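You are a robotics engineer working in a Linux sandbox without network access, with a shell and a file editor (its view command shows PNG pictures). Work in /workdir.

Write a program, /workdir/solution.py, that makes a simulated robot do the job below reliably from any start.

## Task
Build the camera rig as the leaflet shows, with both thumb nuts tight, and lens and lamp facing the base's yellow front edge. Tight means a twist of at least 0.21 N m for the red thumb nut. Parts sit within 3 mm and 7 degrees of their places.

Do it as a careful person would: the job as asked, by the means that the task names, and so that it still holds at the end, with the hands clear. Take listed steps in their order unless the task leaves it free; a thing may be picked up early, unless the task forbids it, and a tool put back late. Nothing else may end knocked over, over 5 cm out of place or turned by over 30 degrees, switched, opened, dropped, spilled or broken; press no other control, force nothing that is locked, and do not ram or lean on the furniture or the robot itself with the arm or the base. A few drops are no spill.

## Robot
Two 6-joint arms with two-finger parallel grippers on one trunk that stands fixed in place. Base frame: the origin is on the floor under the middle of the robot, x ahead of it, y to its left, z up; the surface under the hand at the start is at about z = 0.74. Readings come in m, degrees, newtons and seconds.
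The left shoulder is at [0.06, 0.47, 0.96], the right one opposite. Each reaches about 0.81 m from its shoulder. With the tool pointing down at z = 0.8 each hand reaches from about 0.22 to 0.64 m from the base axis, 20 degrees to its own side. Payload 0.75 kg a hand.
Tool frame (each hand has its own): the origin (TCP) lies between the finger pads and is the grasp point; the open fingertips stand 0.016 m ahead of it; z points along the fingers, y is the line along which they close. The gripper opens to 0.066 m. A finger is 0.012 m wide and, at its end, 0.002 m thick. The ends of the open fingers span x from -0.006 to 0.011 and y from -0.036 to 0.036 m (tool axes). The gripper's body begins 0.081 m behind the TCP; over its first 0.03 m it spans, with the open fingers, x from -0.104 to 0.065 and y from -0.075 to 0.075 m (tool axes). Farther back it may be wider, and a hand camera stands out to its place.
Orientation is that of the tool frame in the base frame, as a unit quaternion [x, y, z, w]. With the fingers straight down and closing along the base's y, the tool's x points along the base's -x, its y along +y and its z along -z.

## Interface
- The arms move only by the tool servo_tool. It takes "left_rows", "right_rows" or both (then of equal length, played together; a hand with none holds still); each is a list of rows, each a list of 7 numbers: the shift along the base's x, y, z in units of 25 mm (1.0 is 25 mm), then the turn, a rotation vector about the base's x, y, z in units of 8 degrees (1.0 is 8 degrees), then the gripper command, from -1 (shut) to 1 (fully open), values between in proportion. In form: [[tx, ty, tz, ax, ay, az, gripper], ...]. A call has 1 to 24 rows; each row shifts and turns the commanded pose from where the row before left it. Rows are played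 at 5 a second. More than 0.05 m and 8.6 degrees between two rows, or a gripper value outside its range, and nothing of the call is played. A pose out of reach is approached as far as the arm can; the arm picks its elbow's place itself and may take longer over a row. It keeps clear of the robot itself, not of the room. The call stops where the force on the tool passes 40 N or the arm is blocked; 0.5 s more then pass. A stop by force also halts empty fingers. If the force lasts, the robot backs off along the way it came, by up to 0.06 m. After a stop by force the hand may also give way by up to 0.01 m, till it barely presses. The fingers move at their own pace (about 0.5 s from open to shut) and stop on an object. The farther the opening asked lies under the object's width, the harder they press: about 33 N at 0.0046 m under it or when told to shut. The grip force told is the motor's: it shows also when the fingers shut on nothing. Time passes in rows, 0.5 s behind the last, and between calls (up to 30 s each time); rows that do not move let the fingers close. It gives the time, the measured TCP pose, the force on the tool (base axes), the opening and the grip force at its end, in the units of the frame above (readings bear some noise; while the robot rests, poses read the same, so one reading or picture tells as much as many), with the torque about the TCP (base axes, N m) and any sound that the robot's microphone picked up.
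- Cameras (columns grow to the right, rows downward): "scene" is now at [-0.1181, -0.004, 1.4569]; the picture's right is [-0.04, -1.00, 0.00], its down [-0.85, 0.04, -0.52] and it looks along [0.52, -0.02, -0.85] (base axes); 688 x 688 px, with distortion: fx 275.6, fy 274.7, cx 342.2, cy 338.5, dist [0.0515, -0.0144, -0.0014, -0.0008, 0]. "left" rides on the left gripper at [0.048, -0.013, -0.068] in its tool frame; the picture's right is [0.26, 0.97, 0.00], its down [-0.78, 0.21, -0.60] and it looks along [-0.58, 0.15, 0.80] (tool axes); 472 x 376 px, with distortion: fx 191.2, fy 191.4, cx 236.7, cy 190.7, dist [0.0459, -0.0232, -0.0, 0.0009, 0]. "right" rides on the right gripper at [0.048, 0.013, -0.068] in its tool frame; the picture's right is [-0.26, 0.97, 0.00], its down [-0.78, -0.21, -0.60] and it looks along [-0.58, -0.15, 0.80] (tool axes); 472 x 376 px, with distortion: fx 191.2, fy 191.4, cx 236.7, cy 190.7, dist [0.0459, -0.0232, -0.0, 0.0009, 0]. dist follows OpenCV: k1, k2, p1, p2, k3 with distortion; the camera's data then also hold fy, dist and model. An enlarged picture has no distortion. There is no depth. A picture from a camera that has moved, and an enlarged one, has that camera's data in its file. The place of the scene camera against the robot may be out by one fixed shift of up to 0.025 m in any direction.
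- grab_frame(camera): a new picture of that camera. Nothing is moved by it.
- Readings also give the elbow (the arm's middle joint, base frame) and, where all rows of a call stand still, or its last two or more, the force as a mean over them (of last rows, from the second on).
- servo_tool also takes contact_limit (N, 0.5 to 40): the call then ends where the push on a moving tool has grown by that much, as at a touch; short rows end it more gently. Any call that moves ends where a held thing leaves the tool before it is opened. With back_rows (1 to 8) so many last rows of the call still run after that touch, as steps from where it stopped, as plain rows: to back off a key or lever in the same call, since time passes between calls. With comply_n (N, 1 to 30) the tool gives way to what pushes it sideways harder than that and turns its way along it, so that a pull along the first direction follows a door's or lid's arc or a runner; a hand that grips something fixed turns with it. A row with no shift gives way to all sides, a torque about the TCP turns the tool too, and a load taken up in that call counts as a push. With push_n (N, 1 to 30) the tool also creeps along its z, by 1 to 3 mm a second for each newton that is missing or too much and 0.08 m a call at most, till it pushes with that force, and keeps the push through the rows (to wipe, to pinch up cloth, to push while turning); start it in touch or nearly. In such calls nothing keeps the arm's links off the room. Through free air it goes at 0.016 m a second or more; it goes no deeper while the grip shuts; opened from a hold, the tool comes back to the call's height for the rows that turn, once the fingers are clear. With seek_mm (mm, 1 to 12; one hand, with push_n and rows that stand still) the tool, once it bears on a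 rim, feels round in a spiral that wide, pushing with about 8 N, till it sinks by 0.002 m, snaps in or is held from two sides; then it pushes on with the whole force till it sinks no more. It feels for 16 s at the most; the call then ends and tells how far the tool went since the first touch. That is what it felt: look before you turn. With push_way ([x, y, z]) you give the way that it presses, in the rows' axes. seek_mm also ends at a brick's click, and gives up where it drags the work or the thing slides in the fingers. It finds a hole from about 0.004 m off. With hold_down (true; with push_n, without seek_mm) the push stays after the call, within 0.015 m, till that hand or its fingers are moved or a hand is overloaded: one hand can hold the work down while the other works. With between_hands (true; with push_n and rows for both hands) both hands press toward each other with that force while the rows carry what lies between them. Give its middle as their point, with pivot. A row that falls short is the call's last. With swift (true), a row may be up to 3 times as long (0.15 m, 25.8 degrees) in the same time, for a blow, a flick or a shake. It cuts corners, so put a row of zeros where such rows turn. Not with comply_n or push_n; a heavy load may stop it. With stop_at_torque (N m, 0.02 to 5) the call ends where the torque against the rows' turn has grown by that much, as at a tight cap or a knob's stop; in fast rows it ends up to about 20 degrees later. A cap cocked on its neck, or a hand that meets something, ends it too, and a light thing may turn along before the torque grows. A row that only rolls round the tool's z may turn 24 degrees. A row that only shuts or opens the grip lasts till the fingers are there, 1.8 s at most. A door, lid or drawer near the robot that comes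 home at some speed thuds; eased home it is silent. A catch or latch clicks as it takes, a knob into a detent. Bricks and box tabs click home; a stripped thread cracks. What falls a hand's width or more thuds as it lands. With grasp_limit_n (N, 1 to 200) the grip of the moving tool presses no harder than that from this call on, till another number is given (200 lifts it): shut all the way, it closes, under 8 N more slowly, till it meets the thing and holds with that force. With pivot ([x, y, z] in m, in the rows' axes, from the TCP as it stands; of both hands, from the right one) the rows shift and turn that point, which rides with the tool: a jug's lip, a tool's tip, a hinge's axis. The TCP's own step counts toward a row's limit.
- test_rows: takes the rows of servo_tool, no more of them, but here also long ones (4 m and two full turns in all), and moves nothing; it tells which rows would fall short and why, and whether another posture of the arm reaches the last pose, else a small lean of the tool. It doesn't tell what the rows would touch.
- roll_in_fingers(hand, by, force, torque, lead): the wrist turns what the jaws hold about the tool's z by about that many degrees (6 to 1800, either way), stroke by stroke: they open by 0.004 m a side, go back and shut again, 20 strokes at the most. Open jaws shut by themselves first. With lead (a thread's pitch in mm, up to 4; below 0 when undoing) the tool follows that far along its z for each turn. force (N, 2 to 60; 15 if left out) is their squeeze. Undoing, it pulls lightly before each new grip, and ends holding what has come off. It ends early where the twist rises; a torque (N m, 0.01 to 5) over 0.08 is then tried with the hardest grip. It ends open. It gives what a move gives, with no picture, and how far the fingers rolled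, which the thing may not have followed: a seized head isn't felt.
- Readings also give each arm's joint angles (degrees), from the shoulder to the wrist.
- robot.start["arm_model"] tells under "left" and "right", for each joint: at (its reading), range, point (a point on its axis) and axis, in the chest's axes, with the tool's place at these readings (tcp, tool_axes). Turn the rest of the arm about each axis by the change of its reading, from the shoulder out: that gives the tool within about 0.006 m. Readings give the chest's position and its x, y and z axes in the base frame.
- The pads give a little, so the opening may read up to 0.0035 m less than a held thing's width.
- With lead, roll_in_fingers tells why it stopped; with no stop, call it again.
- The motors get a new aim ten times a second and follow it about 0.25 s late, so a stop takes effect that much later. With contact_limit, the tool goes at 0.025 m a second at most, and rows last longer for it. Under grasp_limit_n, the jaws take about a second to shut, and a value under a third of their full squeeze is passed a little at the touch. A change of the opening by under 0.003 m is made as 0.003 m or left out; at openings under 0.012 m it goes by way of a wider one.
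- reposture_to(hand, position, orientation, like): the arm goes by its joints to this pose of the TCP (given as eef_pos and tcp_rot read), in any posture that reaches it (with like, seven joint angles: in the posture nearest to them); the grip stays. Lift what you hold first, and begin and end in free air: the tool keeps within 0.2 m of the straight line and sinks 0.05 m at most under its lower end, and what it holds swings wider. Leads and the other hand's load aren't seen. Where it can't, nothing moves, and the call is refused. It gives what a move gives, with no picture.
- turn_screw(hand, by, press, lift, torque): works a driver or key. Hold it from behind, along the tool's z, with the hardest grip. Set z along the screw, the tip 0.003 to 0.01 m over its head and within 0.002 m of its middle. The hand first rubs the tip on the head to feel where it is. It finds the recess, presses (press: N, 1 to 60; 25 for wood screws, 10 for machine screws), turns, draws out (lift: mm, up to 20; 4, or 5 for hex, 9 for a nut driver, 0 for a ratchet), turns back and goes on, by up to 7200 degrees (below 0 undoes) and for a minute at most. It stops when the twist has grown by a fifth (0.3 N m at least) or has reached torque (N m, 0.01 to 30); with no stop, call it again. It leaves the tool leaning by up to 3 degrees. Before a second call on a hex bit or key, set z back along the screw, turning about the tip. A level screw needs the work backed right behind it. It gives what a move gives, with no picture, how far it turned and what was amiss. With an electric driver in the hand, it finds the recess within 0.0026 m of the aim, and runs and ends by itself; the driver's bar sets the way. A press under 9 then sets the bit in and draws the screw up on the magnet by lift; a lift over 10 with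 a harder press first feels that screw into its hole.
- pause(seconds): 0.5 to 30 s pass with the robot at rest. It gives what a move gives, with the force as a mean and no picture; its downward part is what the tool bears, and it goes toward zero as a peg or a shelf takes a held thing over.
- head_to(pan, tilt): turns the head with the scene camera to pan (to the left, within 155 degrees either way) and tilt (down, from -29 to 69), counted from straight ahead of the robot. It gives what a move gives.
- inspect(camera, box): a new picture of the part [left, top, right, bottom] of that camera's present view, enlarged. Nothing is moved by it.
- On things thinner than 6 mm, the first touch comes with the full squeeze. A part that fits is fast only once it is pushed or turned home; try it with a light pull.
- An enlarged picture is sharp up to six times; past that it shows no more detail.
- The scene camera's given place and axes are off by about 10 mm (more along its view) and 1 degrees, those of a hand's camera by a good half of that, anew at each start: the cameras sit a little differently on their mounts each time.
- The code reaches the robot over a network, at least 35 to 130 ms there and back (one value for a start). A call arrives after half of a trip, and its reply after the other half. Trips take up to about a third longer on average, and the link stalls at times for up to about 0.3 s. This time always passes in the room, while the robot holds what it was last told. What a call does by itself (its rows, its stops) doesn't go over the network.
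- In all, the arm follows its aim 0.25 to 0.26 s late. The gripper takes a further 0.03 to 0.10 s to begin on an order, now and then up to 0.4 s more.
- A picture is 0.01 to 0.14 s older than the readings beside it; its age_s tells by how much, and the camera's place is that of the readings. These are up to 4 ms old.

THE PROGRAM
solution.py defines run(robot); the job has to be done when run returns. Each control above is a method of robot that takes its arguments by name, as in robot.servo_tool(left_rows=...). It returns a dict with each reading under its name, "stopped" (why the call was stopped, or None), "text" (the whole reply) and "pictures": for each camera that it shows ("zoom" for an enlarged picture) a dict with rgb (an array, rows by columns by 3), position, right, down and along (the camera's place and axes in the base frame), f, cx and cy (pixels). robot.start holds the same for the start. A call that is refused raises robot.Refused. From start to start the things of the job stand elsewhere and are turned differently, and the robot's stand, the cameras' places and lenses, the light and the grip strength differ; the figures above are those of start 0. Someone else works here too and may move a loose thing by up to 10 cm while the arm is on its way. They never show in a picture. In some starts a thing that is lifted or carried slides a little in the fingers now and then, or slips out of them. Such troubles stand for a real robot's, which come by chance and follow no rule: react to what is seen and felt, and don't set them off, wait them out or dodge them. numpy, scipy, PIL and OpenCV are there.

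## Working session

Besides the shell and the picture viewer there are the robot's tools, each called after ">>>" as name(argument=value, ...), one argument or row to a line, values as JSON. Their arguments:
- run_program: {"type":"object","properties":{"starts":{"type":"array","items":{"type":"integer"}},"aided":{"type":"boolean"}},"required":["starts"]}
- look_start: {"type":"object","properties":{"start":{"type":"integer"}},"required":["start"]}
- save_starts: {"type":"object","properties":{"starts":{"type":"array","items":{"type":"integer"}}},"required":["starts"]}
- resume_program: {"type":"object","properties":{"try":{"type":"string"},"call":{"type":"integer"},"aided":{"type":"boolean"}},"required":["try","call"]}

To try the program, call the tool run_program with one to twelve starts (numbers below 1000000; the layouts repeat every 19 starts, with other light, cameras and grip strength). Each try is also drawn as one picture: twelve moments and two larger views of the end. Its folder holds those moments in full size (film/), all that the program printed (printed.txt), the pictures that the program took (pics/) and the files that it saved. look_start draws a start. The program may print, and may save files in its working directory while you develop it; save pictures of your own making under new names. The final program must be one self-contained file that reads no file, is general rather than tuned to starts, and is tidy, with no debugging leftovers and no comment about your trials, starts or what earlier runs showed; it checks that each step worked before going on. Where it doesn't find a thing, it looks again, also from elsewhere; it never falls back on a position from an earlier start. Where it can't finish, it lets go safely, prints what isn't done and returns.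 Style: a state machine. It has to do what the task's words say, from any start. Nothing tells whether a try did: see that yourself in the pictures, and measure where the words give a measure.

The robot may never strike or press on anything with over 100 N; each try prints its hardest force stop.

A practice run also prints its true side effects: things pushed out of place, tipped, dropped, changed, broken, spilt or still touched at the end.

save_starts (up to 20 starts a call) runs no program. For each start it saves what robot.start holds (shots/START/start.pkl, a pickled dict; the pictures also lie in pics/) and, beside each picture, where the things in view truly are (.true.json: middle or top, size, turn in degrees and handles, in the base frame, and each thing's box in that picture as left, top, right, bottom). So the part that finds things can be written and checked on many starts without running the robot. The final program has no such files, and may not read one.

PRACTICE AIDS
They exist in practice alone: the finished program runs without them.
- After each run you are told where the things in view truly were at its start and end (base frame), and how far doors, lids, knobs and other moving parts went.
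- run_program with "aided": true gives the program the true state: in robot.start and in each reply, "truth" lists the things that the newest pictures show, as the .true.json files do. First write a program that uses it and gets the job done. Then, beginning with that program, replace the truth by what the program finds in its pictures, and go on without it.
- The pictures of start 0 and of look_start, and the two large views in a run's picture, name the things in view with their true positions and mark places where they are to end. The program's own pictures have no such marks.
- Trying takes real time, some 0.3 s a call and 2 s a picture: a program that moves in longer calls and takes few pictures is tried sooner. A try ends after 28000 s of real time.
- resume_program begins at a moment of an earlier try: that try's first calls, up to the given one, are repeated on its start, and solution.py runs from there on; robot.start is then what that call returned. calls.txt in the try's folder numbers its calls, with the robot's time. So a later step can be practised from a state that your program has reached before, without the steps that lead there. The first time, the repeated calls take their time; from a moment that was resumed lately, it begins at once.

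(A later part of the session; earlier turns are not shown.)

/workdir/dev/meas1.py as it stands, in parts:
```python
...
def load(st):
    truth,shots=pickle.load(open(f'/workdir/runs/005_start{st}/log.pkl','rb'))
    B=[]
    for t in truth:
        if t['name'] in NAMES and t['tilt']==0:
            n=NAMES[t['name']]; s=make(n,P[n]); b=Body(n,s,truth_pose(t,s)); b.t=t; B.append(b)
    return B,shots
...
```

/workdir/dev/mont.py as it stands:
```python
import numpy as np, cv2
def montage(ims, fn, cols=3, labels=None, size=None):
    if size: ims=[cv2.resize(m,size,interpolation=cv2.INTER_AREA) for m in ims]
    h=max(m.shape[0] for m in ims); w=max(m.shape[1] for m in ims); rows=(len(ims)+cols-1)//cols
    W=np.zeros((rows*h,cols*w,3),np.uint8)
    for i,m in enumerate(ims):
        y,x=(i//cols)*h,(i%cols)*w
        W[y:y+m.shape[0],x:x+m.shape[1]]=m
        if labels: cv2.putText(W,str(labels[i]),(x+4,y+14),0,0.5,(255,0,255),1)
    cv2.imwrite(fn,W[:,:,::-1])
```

```bash
cd /workdir; cat src/30_vision.py; cat dev/lib.py dev/params.py dev/basic.py
```

```text
# ---------------------------------------------------------------- pictures and edge fitting

def paint_steps():
    """The change of log colour that is sure to show between two paints; shading may hide the rest."""
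    f = np.log(PAINT + 15)
    step = f[:, None] - f[None]
    light = step.mean(axis=2, keepdims=True)
    doubt = np.where((np.arange(len(f))[:, None] == METAL) | (np.arange(len(f)) == METAL), 0.75, 0.5)[..., None]
    step = step - light + np.sign(light) * np.maximum(np.abs(light) - doubt, 0)
    step[UNKNOWN] = step[:, UNKNOWN] = 0
    return step * (norm(step) > 0.2)[..., None]


PAINT_STEP = paint_steps()
HUES = {BLUE: (218, 18, 0.4), RED: (358, 14, 0.3), GREEN: (141, 25, 0.25), YELLOW: (52, 9, 0.5), AMBER: (35, 9, 0.55)}


def ramp(x, low, high):
    return np.clip((x - low) / (high - low), 0, 1)


class View:
    """A picture without distortion, and the camera body that took it."""

    def __init__(self, camera, rgb, f, cx, cy):
        self.camera, self.rgb, self.f, self.middle = camera, rgb, f, np.array([cx, cy])
        self.size = np.array(rgb.shape[1::-1])
        self.image = cv2.GaussianBlur(rgb.astype(np.float32), (0, 0), 0.7)
        self._maps = {}

    def reduced(self, times):
        if times <= 1:
            return self
        if ("reduced", times) not in self._maps:
            w, h = self.size // times
            small = cv2.resize(self.rgb[:h * times, :w * times], (w, h), interpolation=cv2.INTER_AREA)
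            self._maps["reduced", times] = View(self.camera, small, self.f / times, *((self.middle + 0.5) / times - 0.5))
        return self._maps["reduced", times]

    def project(self, points):
        T = self.camera.pose
        local = (points - T[:3, 3]) @ T[:3, :3]
        return local[..., :2] / np.maximum(local[..., 2:], 1e-4) * self.f + self.middle, local[..., 2]

    def rays(self, pixels):
        pixels = np.atleast_2d(pixels)
        return unit(np.c_[(pixels - self.middle) / self.f, np.ones(len(pixels))]) @ self.camera.pose[:3, :3].T

    def on_level(self, pixels, z):
        origin, rays = self.camera.pose[:3, 3], self.rays(pixels)
        return origin + rays * ((z - origin[2]) / np.minimum(rays[:, 2], -1e-3))[:, None]

    def holds(self, pixels, margin=0):
        return np.all((pixels >= margin) & (pixels <= self.size - 1 - margin), axis=-1)

    def likeness(self, paint):
        """For each pixel, from 0 to 1, how much it looks like this paint."""
        if "hsv" not in self._maps:
            self._maps["hsv"] = cv2.split(cv2.cvtColor(self.image, cv2.COLOR_RGB2HSV))
        if paint not in self._maps:
            hue, saturation, value = self._maps["hsv"]
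            light = value / max(np.percentile(value[::4, ::4], 85), 130)
            if paint in HUES:
                middle, width, least = HUES[paint]
                like = (ramp(np.abs((hue - middle + 180) % 360 - 180), 1.4 * width, 0.8 * width)
                        * ramp(saturation, least - 0.08, least + 0.08) * ramp(light, 0.15, 0.28))
            elif paint in (BLACK, SLATE):
                like = ramp(light, 0.62, 0.42) * ramp(saturation * light, 0.2, 0.12)
            elif paint == WOOD:
                like = (ramp(np.abs(hue - 36), 28, 18) * ramp(saturation, 0.08, 0.16)
                        * ramp(saturation, 0.62, 0.52) * ramp(light, 0.35, 0.5))
            elif paint == WHITE:
                like = ramp(saturation, 0.2, 0.1) * ramp(light, 0.6, 1.1)
            else:
                like = (1 - self.likeness(WOOD)) * ramp(saturation, 0.38, 0.28) * ramp(light, 0.3, 0.5)
            self._maps[paint] = like.astype(np.float32)
        return self._maps[paint]

    def ridges(self):
        """Eight maps of edge strength, one for each direction of the edge's normal."""
        if "ridges" not in self._maps:
            logs = np.log(self.image + 15)
            gx, gy = (cv2.Sobel(logs, cv2.CV_32F, *order, scale=0.125) for order in ((1, 0), (0, 1)))
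            xx, xy, yy = dot(gx, gx), dot(gx, gy), dot(gy, gy)
            maps = []
            for a in np.arange(8) * np.pi / 4:
                energy = np.maximum((xx - yy) * np.float32(np.cos(a)) + xy * np.float32(2 * np.sin(a)) - 0.3 * (xx + yy), 0)
                maps.append(cv2.GaussianBlur(energy / (energy + 0.003), (0, 0), 0.7))
            self._maps["ridges"] = np.array(maps)
        return self._maps["ridges"]


class Outline:
    """Points on those edges of some bodies that a view should show."""

    def __init__(self, view, bodies, scene, spacing=6.0, most=400):
        origin = view.camera.pose[:3, 3]
        rows = np.concatenate([self._edge_points(view, body, index, spacing, most) for index, body in enumerate(bodies)])
        to = rows[:, 9:12] - origin
        far, behind, _ = cast(scene, origin, unit(to))
        seen = far > norm(to) - 2.5 * MM
        rows, behind = rows[seen], behind[seen]
        self.view, self.bodies = view, bodies
        self.points, self.paint, self.owner = rows[:, :3], rows[:, 12].astype(int), rows[:, 13].astype(int)
        self.rim, self.source = rows[:, 14] > 0, rows[:, 15:]
        self.behind = np.where(self.rim, behind, self.paint)
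        self.pixels, self.depth = view.project(self.points)
        along = unit(view.project(self.points + rows[:, 3:6] * 1e-4)[0] - self.pixels)
        self.normals = along[:, ::-1] * [1, -1]
        outward = view.project(self.points + rows[:, 6:9] * 1e-4)[0] - self.pixels
        self.normals[dot(self.normals, outward) < 0] *= -1

    @staticmethod
    def _edge_points(view, body, index, spacing, most):
        T = body.pose
        eye = carry(inv(T), view.camera.pose[:3, 3])
        edges = body.shape.edges
        sight = eye - edges[:, :3]
        front, other = dot(sight, edges[:, 6:9]) > 0, dot(sight, edges[:, 9:12]) > 0
        sharp = dot(edges[:, 6:9], edges[:, 9:12]) < 0.87
        rim = (front != other) & (edges[:, 14] == 0)
        chosen = np.flatnonzero(rim | (front & other & sharp))
        along = edges[chosen, 3:6] - edges[chosen, :3]
        sight = sight[chosen] - along / 2
        ends = np.r_[0, np.cumsum(norm(np.cross(along, unit(sight))) * view.f / np.maximum(norm(sight), 0.04))]
        marks = np.arange(spacing / 2, ends[-1], spacing)
        k = np.searchsorted(ends, marks) - 1
        share = (marks - ends[k]) / (ends[k + 1] - ends[k])
        points = edges[chosen[k], :3] + along[k] * share[:, None]
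        pixels, depth = view.project(carry(T, points))
        keep = np.flatnonzero(view.holds(pixels, 3) & (depth > 0.02))
        if len(keep) > most:
            keep = keep[np.linspace(0, len(keep) - 1, most).astype(int)]
        k, points, share = k[keep], points[keep], share[keep]
        rows, rim, along = edges[chosen[k]], rim[chosen[k]], unit(along[k])
        between = rows[:, 6:9] + rows[:, 9:12]
        outward = unit(np.cross(along, eye - points))
        outward = np.where(rim[:, None], outward * np.sign(dot(outward, between))[:, None], unit(between))
        core = points - rows[:, 12:13] * between / (1 + dot(rows[:, 6:9], rows[:, 9:12]))[:, None]
        R = T[:3, :3].T
        return np.c_[carry(T, core + rows[:, 12:13] * outward), along @ R, outward @ R,
                     carry(T, points + 0.5 * MM * outward), rows[:, 13], np.full(len(k), index), rim, chosen[k], share]

    def match(self, reach, keep=4):
        """Looks along each point's normal for the picture's best edges: their offsets and their worth."""
        count = len(self.points)
        self.step = PAINT_STEP[self.behind, self.paint]
        self.offsets, self.worth = np.zeros((count, keep)), np.zeros((count, keep))
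        if count == 0:
            return self
        s = np.arange(-reach - 3, reach + 4)
        along = self.normals[:, ::-1] * [1, -1]
        line = self.pixels[:, None] + s[:, None] * self.normals[:, None]
        strips = [cv2.remap(self.view.image, (line + side * along[:, None]).astype(np.float32), None,
                            cv2.INTER_LINEAR, borderMode=cv2.BORDER_REPLICATE) for side in (-2.0, 0.0, 2.0)]
        profile = sum(strips) / 3
        slope = (profile[:, 3:-1] - profile[:, 1:-3]) / 2
        skew = (strips[2] - strips[0])[:, 2:-2] / 4
        strength = norm(slope)
        middle = strength[:, 1:-1]
        peak = (middle >= strength[:, :-2]) & (middle > strength[:, 2:])
        level = (profile[:, 1:-5] + profile[:, 5:-1]) / 2 + 15
        change = slope[:, 1:-1] / level
        contrast = np.maximum(norm(change) - norm(skew[:, 1:-1] / level), 0)
        expected = norm(self.step)[:, None]
        worth = peak * contrast ** 2 / (contrast ** 2 + (0.035 + 0.05 * expected) ** 2)
        worth *= np.where(expected > 0, ramp(dot(unit(change), unit(self.step)[:, None]), -0.35, 0.35), 1)
        best = np.argsort(-worth * np.exp(-0.5 * (s[3:-3] / reach) ** 2), axis=1)[:, :keep]
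        before, top, after = (np.take_along_axis(strength, best + k, axis=1) for k in range(3))
        fine = np.clip((after - before) / (2 * (2 * top - before - after) + 1e-6), -0.5, 0.5)
        self.offsets, self.worth = best - reach + fine, np.take_along_axis(worth, best, axis=1)
        return self

    def jacobian(self, free):
        """How far each point moves along its normal, in pixels, as the free bodies shift and turn."""
        view = self.view
        facing = np.c_[self.normals, -dot(self.normals, self.pixels - view.middle) / view.f]
        pull = (facing * (view.f / self.depth)[:, None]) @ view.camera.pose[:3, :3].T
        J = np.zeros((len(pull), 6 * len(free)))
        for k, body in enumerate(free):
            sign = np.array([body in b.lineage() for b in self.bodies], float)[self.owner] - (body in view.camera.lineage())
            if sign.any():
                R = np.eye(3) if body.parent is None else body.parent.pose[:3, :3]
                J[:, 6 * k:6 * k + 6] = np.c_[pull @ R, np.cross(self.points - body.pose[:3, 3], pull) @ R] * sign[:, None]
        return J

    def agreement(self, width=1.3):
        """For each point, from 0 to 1, how well the picture has an edge there."""
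        width = np.hypot(width, 0.25 * MM * self.view.f / self.depth)[:, None]
        return (self.worth * np.exp(-0.5 * (self.offsets / width) ** 2)).max(axis=1, initial=0)

    def support(self, body):
        """The share of a body's edges that the picture bears out, and their weighted number."""
        mine = self.owner == self.bodies.index(body)
        weight = np.where(norm(self.step) > 0, 1.0, np.where(self.rim & (self.paint != self.behind), 0.6, 0.2))[mine]
        return weight @ self.agreement()[mine] / (weight.sum() + 1e-6), weight.sum()


class Prior:
    """Where a body is expected in its parent's frame, and by how much (mm, degrees) that may be out."""

    def __init__(self, body, shift, turn, at=None, axes=None):
        self.body, self.at = body, body.local.copy() if at is None else at
        spread = np.r_[np.broadcast_to(shift, 3) * MM, np.broadcast_to(turn, 3) * DEG]
        axes = np.kron(np.eye(2), np.eye(3) if axes is None else axes)
        self.weight = axes @ np.diag(spread ** -2.0) @ axes.T


class Fit:
    """Moves the priors' bodies till their edges and those of the other shown bodies lie on the pictures' edges.

    shots is a list of (view, bodies); each stage is (reduction of the pictures, reach of the search in pixels).
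    """

    def __init__(self, shots, priors, scene, stages=((2, 8), (1, 6), (1, 3)), most=400):
        self.free = [prior.body for prior in priors]
        weight = np.zeros((6 * len(priors),) * 2)
        for k, prior in enumerate(priors):
            weight[6 * k:6 * k + 6, 6 * k:6 * k + 6] = prior.weight
        for reduction, reach in stages:
            outlines = [Outline(view.reduced(reduction), bodies, scene, 5.0, most).match(reach) for view, bodies in shots]
            astray = np.concatenate([difference(prior.body.local, prior.at) for prior in priors])
            move = self._solve(outlines, weight, astray, reach)
            for body, d in zip(self.free, move.reshape(-1, 6)):
                body.local = nudged(body.local, d)
        self.outlines = outlines
        for outline in outlines:
            outline.offsets = outline.offsets - (outline.jacobian(self.free) @ move)[:, None]

    def _solve(self, outlines, weight, astray, reach):
        J = np.concatenate([o.jacobian(self.free) for o in outlines])
        offsets = np.concatenate([o.offsets for o in outlines])
        worth = np.concatenate([o.worth for o in outlines])
        scale = np.concatenate([o.view.f / o.depth for o in outlines]) * MM
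        trust = 1 / (1.2 ** 2 + (0.5 * scale) ** 2)
        move = np.zeros(len(astray))
        for width in np.geomspace(0.6 * reach, max(0.2 * reach, 0.8), 9):
            miss = offsets - (J @ move)[:, None]
            share = worth * np.exp(-0.5 * miss ** 2 / (width ** 2 + (0.15 * scale[:, None]) ** 2))
            share *= trust[:, None] / (share.sum(axis=1, keepdims=True) + 0.25)
            self.information = J.T @ (J * share.sum(axis=1)[:, None]) + weight
            move = move + np.linalg.solve(self.information, J.T @ (share * miss).sum(axis=1) - weight @ (astray + move))
        return move

    def support(self, body):
        """The share of a body's edges that the pictures bear out, and their weighted number."""
        found = np.array([o.support(body) for o in self.outlines if body in o.bodies]).reshape(-1, 2)
        return found[:, 0] @ found[:, 1] / (found[:, 1].sum() + 1e-6), found[:, 1].sum()

    def covariance(self, body):
        k = 6 * self.free.index(body)
        return np.linalg.inv(self.information)[k:k + 6, k:k + 6]


def slide_scores(outline, reach, roll=0.0):
    """How well an outline, rolled about its middle, suits the picture at each shift within reach."""
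    view = outline.view
    turn = rot_z(roll)[:2, :2]
    middle = outline.pixels.mean(axis=0)
    pixels, normals = (outline.pixels - middle) @ turn.T + middle, outline.normals @ turn.T

    def windows(key, maps):
        if ("windows", key, reach) not in view._maps:
            padded = np.pad(maps, [(0, 0)] * (maps.ndim - 2) + [(reach, reach)] * 2)
            view._maps["windows", key, reach] = sliding_window_view(padded, (2 * reach + 1,) * 2, axis=(-2, -1))
        return view._maps["windows", key, reach]

    def spots(at):
        return tuple(np.clip(np.round(at), 0, view.size - 1).astype(int).T[::-1])

    clear = outline.rim & (outline.paint != outline.behind)
    weight = np.where(clear, 1, 0.35).astype(np.float32)
    direction = np.round(np.arctan2(normals[:, 1], normals[:, 0]) * 8 / np.pi).astype(int) % 8
    scores = np.tensordot(weight, windows("ridges", view.ridges())[(direction,) + spots(pixels)], 1)
    for paint in np.unique(outline.paint[clear]):
        k = clear & (outline.paint == paint)
        like = windows(paint, view.likeness(paint))
        inside = like[spots(pixels[k] - 1.5 * normals[k])]
        scores += 0.7 * (inside * (1 - like[spots(pixels[k] + 1.5 * normals[k])])).sum(axis=0)
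    return scores / (weight.sum() + 0.7 * clear.sum() + 2)


def best_slide(outline, reach, rolls=(0.0,)):
    """The best score, with its shift in pixels and its roll; near shifts are slightly preferred."""
    if len(outline.points) < 6:
        return 0.0, np.zeros(2), 0.0
    s = np.arange(-reach, reach + 1)
    favour = 1 - 0.1 * (s[:, None] ** 2 + s ** 2) / reach ** 2
    found = []
    for roll in rolls:
        scores = slide_scores(outline, reach, roll) * favour
        y, x = np.unravel_index(scores.argmax(), scores.shape)
        found.append((scores[y, x], np.array([s[x], s[y]], float), roll))
    return max(found, key=lambda f: f[0])


def aim_camera(view, bodies, scene, mover, reach, reduction=2):
    """Turns mover, which carries the view's camera, about that camera till the bodies lie on their pictures."""
    small = view.reduced(reduction)
    outline = Outline(small, bodies, scene, 4.0, 250 // len(bodies) + 30)
    score, shift, roll = best_slide(outline, int(reach * small.f) + 2, np.array([0, -0.4, 0.4]) * reach)
    if score > 0:
        middle, eye = outline.pixels.mean(axis=0), view.camera.pose[:3, 3]
        wanted, seen = small.rays(middle)[0], small.rays(middle + shift)[0]
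        R = rot_exp(-roll * wanted) @ turn_onto(seen, wanted)
        mover.put(pose(eye - R @ eye, R) @ mover.pose, mover.parent)
    return score
import glob,os
os.environ.setdefault('OPENBLAS_NUM_THREADS','1')
for _f in sorted(glob.glob('/workdir/src/*.py')): exec(compile(open(_f).read(),_f,'exec'))
import pickle,time,json,sys
from mont import montage
np.set_printoptions(precision=3,suppress=True,linewidth=170)
def cam_pose(p):
    R=np.c_[p['right'],p['down'],p['along']]; u,_,v=np.linalg.svd(R); return pose(p['position'],u@v)
def to_view(p,cam):
    rgb=p['rgb']
    if 'dist' in p:
        K=np.array([[p['f'],0,p['cx']],[0,p['fy'],p['cy']],[0,0,1]]); K2=K.copy(); K2[1,1]=p['f']
        rgb=cv2.undistort(rgb,K,np.array(p['dist']),None,K2)
    return View(cam,rgb,p['f'],p['cx'],p['cy'])
def overlay(o,up=1,gamma=0.7):
    im=(255*(o.view.rgb/255.)**gamma).astype('uint8')
    if up>1: im=cv2.resize(im,None,fx=up,fy=up,interpolation=cv2.INTER_CUBIC)
    ag=o.agreement() if hasattr(o,'worth') else np.ones(len(o.pixels))
    for p,a in zip(o.pixels,ag):
        c=(0,255,0) if a>0.4 else (255,0,255)
        cv2.circle(im,tuple((((p+0.5)*up-0.5)*16).astype(int).tolist()),14,c,-1,cv2.LINE_AA,4)
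    return im
"""parametric shapes for measuring"""
import sys; sys.path.insert(0,'/workdir/dev')
from lib import *
P=dict(
 base=dict(r=1.5,hx=60,hy=30,hs=21,hc=2,hd=24,py=-30,pw=72,pd=40,pc=2,pz=8,sx=200,sy=-57,sw=7),
 tray1=dict(c=2.5,hs=22,hc=1.5,fw=52,fd=6,ly=14),
 tray2=dict(c=2.5,hs=13,hc=1.5,ms=13),
 bar=dict(r=0.5,ex=115,hx=60,hs=13,hc=1.5,rs=9,rc=1.5),
 post=dict(r=0.7,h=85,d=8,c=1),
 nut=dict(hub=16,hh=4,flat=27,c=1,top=25,hole=8),
 lamp=dict(r=1.2,peg=12,nw=24,nd=16,nh=8,w=56,d=16,by=0,rt=65,rw=3,ro=29,rd=8,lw=7,ld=2.5,fh=3,pw=44,ph=38,pz=45),
 filter=dict(r=0.8,w=50,d=4,h=62),
 cradle=dict(r=0.6,peg=12,ph=12,nw=26,nd=26,nh=10,pw=58,pd=30,pc=1.5,pz=12),
 camera=dict(r=2,d=28,h=44,lx=8,lz=26,ld=24,ll=9,bx=-16,bd=8,bh=1.5),
 mic=dict(peg=12,ph=12,bh=42,hd=14,hc=2),
 windscreen=dict(r1=4,r2=10,d=32,h=41),
 battery=dict(r=1.5,w=70,d=38,h=24),
)
def make(name,p):
    g=type('g',(),p)
    if name=='base': return Shape(block((230,130,30),(0,0,0),SLATE,g.r),block((g.sx,g.sw,0.2),(0,g.sy,30),YELLOW),socket((g.pw,g.pd),g.pz,g.pc,(0,g.py,30),SLATE),*[socket((g.hs,g.hs),g.hd,g.hc,(x,g.hy,30),SLATE) for x in(-g.hx,g.hx)])
    if name[:4]=='tray':
        slab=Piece([(0,rectangle(230,270)),(20-g.c,rectangle(230,270)),(20,rectangle(230-2*g.c,270-2*g.c))],GREY)
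        if name=='tray1': return Shape(slab,*[socket((g.hs,g.hs),16,g.hc,(x,90,20),GREY) for x in(0,70)],socket((g.fw,g.fd),16,g.hc,(65,10,20),GREY))
        return Shape(slab,socket((g.hs,g.hs),14,g.hc,(-65,90,20),GREY),socket(g.ms,14,g.hc,(70,90,20),GREY))
    if name=='bar': return Shape(block((260,28,14),(0,0,0),BLUE,g.r),*[socket((g.hs,g.hs),14,g.hc,(x,0,14),BLUE,True) for x in(-g.ex,0,g.ex)],*[socket(g.rs,14,g.rc,(x,0,14),BLUE,True) for x in(-g.hx,g.hx)])
    if name=='post': return Shape(block((20,20,g.h),(0,0,0),METAL,g.r),rod([(g.h,g.d),(109-g.c,g.d),(109,g.d-2*g.c)],(0,0,0),METAL,corners=16))
    if name=='nut': return Shape(rod([(0,g.hub),(g.hh,g.hub)],(0,0,0),RED),rod([(g.hh,g.flat),(15-g.c,g.flat),(15,g.top)],(0,0,0),RED),socket(g.hole,15,0.1,(0,0,15),RED,True))
    if name=='lamp':
        z=12+g.nh; y=g.by-g.d/2
        return Shape(block((g.peg,g.peg,12),(0,0,0),METAL,0.7),block((g.nw,g.nd,g.nh),(0,0,12),BLACK,1),block((g.w,g.d,70-z),(0,g.by,z),BLACK,g.r),
          *[block((g.rw,g.rd,g.rt-z),(s*(g.ro-g.rw/2),y-g.rd/2,z),BLACK,0.4) for s in(-1,1)],
          *[block((g.lw,g.ld,g.rt-z),(s*(g.ro-g.lw/2),y-g.rd+g.ld/2,z),BLACK,0.4) for s in(-1,1)],
          block((2*g.ro,g.rd,g.fh),(0,y-g.rd/2,z),BLACK,0.4),block((g.pw,0.2,g.ph),(0,y-0.1,g.pz-g.ph/2),LEDS))
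    if name=='filter': return Shape(block((g.w,g.d,g.h),(0,0,0),AMBER,g.r))
    if name=='cradle':
        z=g.ph+g.nh
        return Shape(block((g.peg,g.peg,g.ph),(0,0,0),METAL,0.7),block((g.nw,g.nd,g.nh),(0,0,g.ph),BLACK,1.2),block((66,38,38-z),(0,0,z),BLACK,g.r),socket((g.pw,g.pd),g.pz,g.pc,(0,0,38),BLACK))
    if name=='camera': return Shape(block((56,g.d,g.h),(0,0,0),WHITE,g.r),rod([(0,g.ld),(g.ll,g.ld)],(g.lx,-g.d/2,g.lz),BLACK,rot_x(np.pi/2)),rod([(0,g.bd),(g.bh,g.bd)],(g.bx,0,g.h),RED,corners=16))
    if name=='mic': return Shape(rod([(0,g.peg-1.5),(.75,g.peg),(g.ph,g.peg)],(0,0,0),METAL,corners=16),rod([(0,22),(g.bh,22)],(0,0,g.ph),BLACK),rod([(g.ph+g.bh,g.hd),(79-g.hc,g.hd),(79,g.hd-2*g.hc)],(0,0,0),METAL,corners=16))
    if name=='windscreen':
        a=np.radians([0,25,47,68,90])
        return Shape(rod([(g.r1*(1-np.cos(t)),g.d-2*g.r1*(1-np.sin(t))) for t in a]+[(g.h-g.r2*(1-np.cos(t)),g.d-2*g.r2*(1-np.sin(t))) for t in a[::-1]],(0,0,0),YELLOW,corners=20))
    if name=='battery': return Shape(block((g.w,g.d,g.h),(0,0,0),GREEN,g.r))
NAMES={'camera rig base':'base','square post':'post','blue cross bar':'bar','camera cradle':'cradle','small camera':'camera','small video lamp':'lamp','amber lamp filter':'filter','stick microphone':'mic','yellow windscreen':'windscreen','green battery pack':'battery','red thumb nut':'nut','first gear tray':'tray1','second gear tray':'tray2'}
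import numpy as np, pickle, time, os
from scipy.spatial.transform import Rotation as Rot
np.set_printoptions(precision=4, suppress=True, linewidth=160)
def toolR(az, tilt=0.0, roll=0.0):
    R0=np.array([[-1,0,0],[0,1,0],[0,0,-1.]])
    return Rot.from_euler('z',az,degrees=True).as_matrix()@Rot.from_euler('y',-tilt,degrees=True).as_matrix()@R0@Rot.from_euler('z',roll,degrees=True).as_matrix()
class Arm:
    def __init__(s,robot,side):
        s.robot=robot; s.side=side; s.r=robot.start
        s.p,s.R=s.read(); s.g=1
    def read(s):
        return np.array(s.r[s.side+'_eef_pos']),Rot.from_quat(s.r[s.side+'_tcp_rot']).as_matrix()
    def go(s,p,R=None,g=None,step=0.025,hold=0,**kw):
        p=np.array(p,float); R=s.R if R is None else R
        if g is not None: s.g=g
        d=p-s.p; w=Rot.from_matrix(R@s.R.T).as_rotvec(degrees=True)
        n=max(1,int(np.ceil(max(np.linalg.norm(d)/step,np.linalg.norm(w)/7))))
        rows=[list(d/n/0.025)+list(w/n/8)+[s.g]]*n+[[0]*6+[s.g]]*hold
        while rows:
            s.r=s.robot.servo_tool(**{s.side+'_rows':rows[:24]},**kw); rows=rows[24:]
            if s.r['stopped']: print('STOP',s.r['stopped']); break
        s.p,s.R=p,R
        return s.r
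    def show(s,tag=''):
        p,R=s.read()
        print(tag,'t%.1f'%s.r['time_s'],'cmd',s.p,'err mm',np.round((p-s.p)*1000,1),'deg',np.round(Rot.from_matrix(R@s.R.T).as_rotvec(degrees=True),2),'F',s.r[s.side+'_wrist_force'],'T',s.r[s.side+'_wrist_torque'],'w',s.r[s.side+'_width'],'q',s.r[s.side+'_joint angles'])
def Rx(a): c,s=np.cos(a),np.sin(a); return np.array([[1,0,0],[0,c,-s],[0,s,c]])
def Ry(a): c,s=np.cos(a),np.sin(a); return np.array([[c,0,s],[0,1,0],[-s,0,c]])
def Rz(a): c,s=np.cos(a),np.sin(a); return np.array([[c,-s,0],[s,c,0],[0,0,1]])
SH={'left':np.array([0.06,0.47,0.96]),'right':np.array([0.06,-0.47,0.96])}
def fk(side,q):
    A=Rz(q[0])@Ry(q[1]); B=A@Ry(q[2]); R=B@Rz(q[3])@Ry(q[4])@Rz(q[5])
    return SH[side]+A@[0.06,0,0.3]+B@[0,0,0.3]+R@[0,0,0.2],R
def ik(side,p,R):
    w=p-R[:,2]*0.2-SH[side]; q0=np.arctan2(w[1],w[0]); r=np.hypot(w[0],w[1]); d=np.hypot(r,w[2]); a=np.hypot(.06,.3); o=np.arctan2(.06,.3)
    c=(d*d-a*a-.09)/(2*a*.3)
    if abs(c)>1: return None
    e=np.arccos(c); q1=np.arctan2(r,w[2])-np.arctan2(.3*np.sin(e),a+.3*np.cos(e))-o; q2=e+o
    M=(Rz(q0)@Ry(q1+q2)).T@R
    q4=np.arccos(M[2,2]); q3=np.arctan2(M[1,2],M[0,2]); q5=np.arctan2(M[2,1],-M[2,0])
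    return np.array([q0,q1,q2,q3,q4,q5])
def qread(r,side):
    q=np.radians(np.array(r[side+'_joint angles'])[[0,1,3,4,5,6]])
    return q*([-1,1,1,-1,1,-1] if side=='left' else 1)
import cv2
def project(pic,P):
    P=np.atleast_2d(P)-pic['position']; x=P@pic['right']/(P@pic['along']); y=P@pic['down']/(P@pic['along'])
    k=pic.get('dist',np.zeros(5)); r2=x*x+y*y; g=1+k[0]*r2+k[1]*r2*r2
    return np.c_[pic['f']*x*g+pic['cx'],pic.get('fy',pic['f'])*y*g+pic['cy']]
CAM={'left':np.array([0.048,-0.013,-0.068]),'right':np.array([0.048,0.013,-0.068])}
```

View /workdir/start0/pics/000_scene.png

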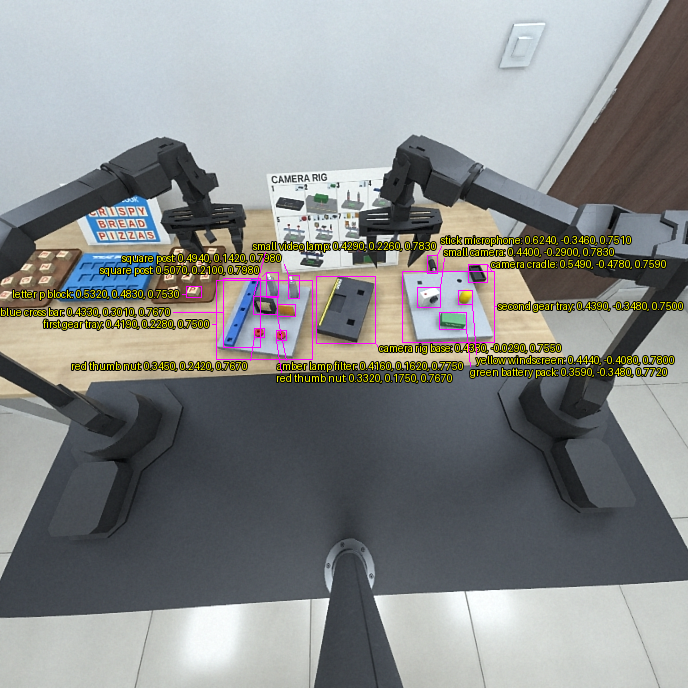

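```bash
cd /workdir; ls pics shots/0 shots/0/pics runs/007_start2 runs/007_start2/film; cat dev/meas1.py dev/meas2.py dev/showm.py dev/mont.py; python3 - <<'E'
import json
for t in json.load(open('shots/0/pics/000_scene.true.json')) if isinstance(json.load(open('shots/0/pics/000_scene.true.json')),list) else [json.load(open('shots/0/pics/000_scene.true.json'))]: print(str(t)[:3000])
E
```

```text
pics:
a.png
all.png
b.png
leaf.png

runs/007_start2:
calls.txt
film
film.png
out.txt
pics
printed.txt
solution.py

runs/007_start2/film:
00_0s.png
01_5s.png
02_12s.png
03_13s.png
04_15s.png
05_16s.png
06_19s.png
07_20s.png
08_21s.png
09_23s.png
10_24s.png
11_27s.png

shots/0:
pics
start.pkl

shots/0/pics:
000_left.json
000_left.png
000_left.true.json
000_right.json
000_right.png
000_right.true.json
000_scene.json
000_scene.png
000_scene.true.json
from params import *
def truth_pose(t,shape):
    R=rot_z(t['yaw']*DEG)
    return pose(np.array(t['centre'])-R@shape.centre,R)
def load(st):
    truth,shots=pickle.load(open(f'/workdir/runs/005_start{st}/log.pkl','rb'))
    B=[]
    for t in truth:
        if t['name'] in NAMES and t['tilt']==0:
            n=NAMES[t['name']]; s=make(n,P[n]); b=Body(n,s,truth_pose(t,s)); b.t=t; B.append(b)
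    return B,shots
table=Body('table',Shape(block((2000,3000,20),(1000,0,720),WOOD)))
FING=lambda s:Shape(Piece([(-60,rectangle(50,24)+[5,s*12]),(17,rectangle(10,4)+[2,s*1])],BLACK))
if __name__=='__main__':
  for st in (9,11):
    B,shots=load(st); ims=[]; out=[]
    for i,s in enumerate(shots):
        t0=time.time()
        Tr=pose(*s['read']); hand=Body('hand',None,Tr.copy()); cam=Body('cam',None,inv(Tr)@cam_pose(s['full']),hand)
        fing=[Body('f',FING(k),pose((0,k*0.033,0)),hand) for k in(-1,1)]
        v=to_view(s['full'],cam); scene=B+[table]+fing
        sc=aim_camera(v,B,scene,hand,0.14,2)
        f=Fit([(v,B)],[Prior(hand,10,4,Tr)],scene,((2,8),(2,5),(1,5),(1,3)))
        d=difference(hand.pose,Tr); ag=f.outlines[0].agreement().mean()
        if i%3==0: print(i,s['side'],'%.2f %.2f'%(sc,ag),d[:3]*1000,d[3:]/DEG,'%.2fs'%(time.time()-t0))
        ims.append(overlay(f.outlines[0])); out.append((hand.pose,cam.pose,ag))
    pickle.dump(out,open(f'/workdir/dev/cams{st}.pkl','wb'))
  montage(ims[1::8],'/workdir/pics/a.png')
from meas1 import *
import copy
def pts_of(shape,o,m,T):
    e=shape.edges[o.source[m,0].astype(int)]; sh=o.source[m,1:2]
    p=e[:,:3]+(e[:,3:6]-e[:,:3])*sh; bt=e[:,6:9]+e[:,9:12]
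    eye=carry(inv(T),o.view.camera.pose[:3,3]); out=unit(np.cross(e[:,3:6]-e[:,:3],eye-p))
    out=np.where(o.rim[m,None],out*np.sign(dot(out,bt))[:,None],unit(bt))
    return carry(T,p-e[:,12:13]*bt/(1+dot(e[:,6:9],e[:,9:12]))[:,None]+e[:,12:13]*out)
def bundle(S,P,make,priors,its,sig=2.0,fixed=(),anchor=None):
    """S: list of (view,bodies,scene)"""
    keys=[(n,k) for n in P for k in P[n] if (n,k) not in fixed]; P0=anchor or copy.deepcopy(P)
    free=[p.body for p in priors]; nb=6*len(free); N=nb+len(keys)+1
    for reach,width in its:
        shapes={n:make(n,P[n]) for n in P}
        ds={(n,k):make(n,{**P[n],k:P[n][k]+0.05}) for n,k in keys}
        for v,B,scene in S:
            for b in scene:
                if b.name in shapes: b.shape=shapes[b.name]
        H=np.zeros((N,N)); g=np.zeros(N); ag=[]; outs=[]
        for v,B,scene in S:
            o=Outline(v,B,scene,5.0,300).match(reach); outs.append(o)
            if not len(o.points): continue
            loc=[b for b in free if b in v.camera.lineage() or any(b in x.lineage() for i,x in enumerate(B) if (o.owner==i).any())]
            J=o.jacobian(loc); idx=[6*free.index(b)+j for b in loc for j in range(6)]; cols={}
            for i,b in enumerate(B):
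                m=o.owner==i
                if not m.any() or b.name not in P: continue
                u0=v.project(pts_of(b.shape,o,m,b.pose))[0]
                for k in P[b.name]:
                    if (b.name,k) in ds:
                        c=cols.setdefault(nb+keys.index((b.name,k)),np.zeros(len(m)))
                        c[m]=dot(v.project(pts_of(ds[b.name,k],o,m,b.pose))[0]-u0,o.normals[m])/0.05
            cols[N-1]=np.sign(o.step.mean(1))*-1.0
            J=np.c_[J,np.array(list(cols.values())).T]; idx+=list(cols)
            sc=v.f/o.depth*MM
            sh=o.worth*np.exp(-0.5*o.offsets**2/((width*sc)[:,None]**2+0.8**2)); sh*=(1/(1.2**2+(0.3*sc)**2))[:,None]/(sh.sum(1,keepdims=True)+0.25)
            H[np.ix_(idx,idx)]+=J.T@(J*sh.sum(1)[:,None]); g[idx]+=J.T@(sh*o.offsets).sum(1); ag.append(o.agreement().mean())
        for k,p in enumerate(priors):
            H[6*k:6*k+6,6*k:6*k+6]+=p.weight; g[6*k:6*k+6]-=p.weight@difference(p.body.local,p.at)
        for i,(n,k) in enumerate(keys):
            H[nb+i,nb+i]+=1/sig**2; g[nb+i]-=(P[n][k]-P0[n][k])/sig**2
        H[-1,-1]+=1
        d=np.linalg.solve(H,g)*1.3
        for k,b in enumerate(free): b.local=nudged(b.local,d[6*k:6*k+6])
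        for i,(n,k) in enumerate(keys): P[n][k]=max(P[n][k]+d[nb+i],0.05) if k in('r','c','hc','rc','pc') else P[n][k]+d[nb+i]
        print('agree %.3f bias %.2f'%(np.mean(ag),d[-1]),end='; ')
    sd=np.sqrt(np.diag(np.linalg.inv(H)))[nb:]; print()
    for n in P: print(n,' '.join('%s=%.1f%s'%(k,P[n][k],'?' if (n,k) in keys and sd[keys.index((n,k))]>0.3 else '') for k in P[n]))
    return outs
def build():
    S=[];priors=[];tags=[]
    for st in (9,11):
        B,shots=load(st); cams=pickle.load(open(f'cams{st}.pkl','rb'))
        truth,_=pickle.load(open(f'/workdir/runs/005_start{st}/log.pkl','rb'))
        for b in B: priors.append(Prior(b,[1,1,0.1] if b.name not in('post','lamp','filter','cradle','mic') else [1,1,0.4],[0.05,0.05,1] if b.name not in('post','lamp','filter','cradle','mic') else [1,1,1]))
        V=[]
        for s,(hp,cp,ag) in zip(shots,cams):
            hand=Body('hand',None,hp); cam=Body('cam',None,inv(hp)@cp,hand); priors.append(Prior(hand,10,3))
            fing=[Body('f',FING(k),pose((0,k*0.033,0)),hand) for k in(-1,1)]
            V.append((s,cam,fing))
        for t in truth:
            if t['tilt']:
                n=NAMES[t['name']]; sh=make(n,P[n]); best=(-1,)
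                vs=[(to_view(s['zoom'],cam),fing) for s,cam,fing in V if s['name']==t['name']]
                for yaw in np.arange(0,360,90)+t['yaw']:
                    R=rot_z(yaw*DEG)@rot_x(t['tilt']*DEG); b=Body(n,sh,pose(np.array(t['centre'])-R@sh.centre,R))
                    f=Fit([(v,[b]) for v,_ in vs],[Prior(b,3,5)],B+[b,table],((4,8),(2,8),(2,5),(1,5)))
                    if f.support(b)[0]>best[0]: best=(f.support(b)[0],b,yaw)
                print(n,best[0],best[2]); B.append(best[1]); priors.append(Prior(best[1],3,5))
        for s,cam,fing in V:
            for k in('full','zoom'):
                S.append((to_view(s[k],cam),B,B+[table]+fing)); tags.append((st,NAMES[s['name']],k))
    return S,priors,tags
if __name__=='__main__':
    if os.path.exists('over.py'): exec(open('over.py').read())
    S,priors,tags=build()
    outs=bundle(S,P,make,priors,[(12,1.5),(10,1.2),(8,1.0),(8,.8),(6,.6),(6,.5),(6,.4),(5,.3),(5,.25),(5,.2),(5,.2),(5,.2)])
    pickle.dump((P,[(t,overlay(o)) for t,o in zip(tags,outs) if t[2]=='zoom']),open('meas.pkl','wb'))
import sys,pickle; from mont import *
P,L=pickle.load(open('/workdir/dev/meas.pkl','rb')); ims=[]
for a in sys.argv[1:]:
    st,n,k=a.split(':'); ims.append([im for t,im in L if t[0]==int(st) and t[1]==n][int(k)])
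montage(ims,'/workdir/pics/a.png')
import numpy as np, cv2
def montage(ims, fn, cols=3, labels=None, size=None):
    if size: ims=[cv2.resize(m,size,interpolation=cv2.INTER_AREA) for m in ims]
    h=max(m.shape[0] for m in ims); w=max(m.shape[1] for m in ims); rows=(len(ims)+cols-1)//cols
    W=np.zeros((rows*h,cols*w,3),np.uint8)
    for i,m in enumerate(ims):
        y,x=(i//cols)*h,(i%cols)*w
        W[y:y+m.shape[0],x:x+m.shape[1]]=m
        if labels: cv2.putText(W,str(labels[i]),(x+4,y+14),0,0.5,(255,0,255),1)
    cv2.imwrite(fn,W[:,:,::-1])
{'time_s': 0.0, 'things': [{'name': 'camera rig base', 'centre': [0.438, -0.029, 0.755], 'size': [0.23, 0.13, 0.03], 'yaw': 161.0, 'tilt': 0, 'foot_top_z': [0.74, 0.77], 'box': [316, 276, 375, 343]}, {'name': 'square post', 'centre': [0.507, 0.21, 0.798], 'size': [0.02, 0.02, 0.109], 'yaw': -101.0, 'tilt': 0, 'foot_top_z': [0.744, 0.853], 'box': [266, 272, 278, 297]}, {'name': 'square post', 'centre': [0.494, 0.142, 0.798], 'size': [0.02, 0.02, 0.109], 'yaw': -101.0, 'tilt': 0, 'foot_top_z': [0.744, 0.853], 'box': [288, 275, 299, 298]}, {'name': 'blue cross bar', 'centre': [0.433, 0.301, 0.767], 'size': [0.26, 0.028, 0.014], 'yaw': -11.0, 'tilt': 0, 'foot_top_z': [0.76, 0.774], 'box': [223, 278, 260, 347]}, {'name': 'camera cradle', 'centre': [0.549, -0.478, 0.759], 'size': [0.066, 0.038, 0.038], 'yaw': -178.0, 'tilt': 0, 'foot_top_z': [0.74, 0.778], 'box': [468, 264, 487, 282]}, {'name': 'small camera', 'centre': [0.44, -0.29, 0.783], 'size': [0.056, 0.037, 0.046], 'yaw': -70.0, 'tilt': 0, 'foot_top_z': [0.76, 0.806], 'box': [417, 287, 440, 307]}, {'name': 'small video lamp', 'centre': [0.429, 0.226, 0.783], 'size': [0.058, 0.024, 0.07], 'yaw': -101.0, 'tilt': 0, 'foot_top_z': [0.748, 0.818], 'box': [253, 296, 277, 314]}, {'name':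 'amber lamp filter', 'centre': [0.416, 0.162, 0.775], 'size': [0.05, 0.004, 0.062], 'yaw': -101.0, 'tilt': 0, 'foot_top_z': [0.744, 0.806], 'box': [277, 304, 295, 316]}, {'name': 'stick microphone', 'centre': [0.624, -0.346, 0.751], 'size': [0.022, 0.022, 0.079], 'yaw': 91.0, 'tilt': 90, 'foot_top_z': [0.738, 0.764], 'box': [427, 255, 437, 273]}, {'name': 'yellow windscreen', 'centre': [0.444, -0.408, 0.78], 'size': [0.032, 0.032, 0.041], 'yaw': -90.0, 'tilt': 0, 'foot_top_z': [0.76, 0.801], 'box': [458, 290, 472, 304]}, {'name': 'green battery pack', 'centre': [0.359, -0.348, 0.772], 'size': [0.07, 0.038, 0.024], 'yaw': -102.0, 'tilt': 0, 'foot_top_z': [0.76, 0.784], 'box': [439, 312, 466, 329]}, {'name': 'red thumb nut', 'centre': [0.345, 0.242, 0.767], 'size': [0.029, 0.029, 0.015], 'yaw': -101.0, 'tilt': 0, 'foot_top_z': [0.76, 0.775], 'box': [254, 328, 264, 337]}, {'name': 'red thumb nut', 'centre': [0.332, 0.175, 0.767], 'size': [0.029, 0.029, 0.015], 'yaw': -101.0, 'tilt': 0, 'foot_top_z': [0.76, 0.775], 'box': [276, 330, 286, 340]}, {'name': 'first gear tray', 'centre': [0.419, 0.228, 0.75], 'size': [0.23, 0.27, 0.02], 'yaw': -101.0, 'tilt': 0, 'foot_top_z': [0.74, 0.76], 'box': [216, 280, 312, 359]}, {'name': 'second gear tray', 'centre': [0.439, -0.348, 0.75], 'size': [0.23, 0.27, 0.02], 'yaw': -90.0, 'tilt': 0, 'foot_top_z': [0.74, 0.76], 'box': [402, 271, 494, 342]}, {'name': 'letter p block', 'centre': [0.532, 0.483, 0.753], 'size': [0.03, 0.03, 0.018], 'yaw': -98.0, 'tilt': 0, 'foot_top_z': [0.744, 0.762], 'box': [186, 286, 201, 297]}]}
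```

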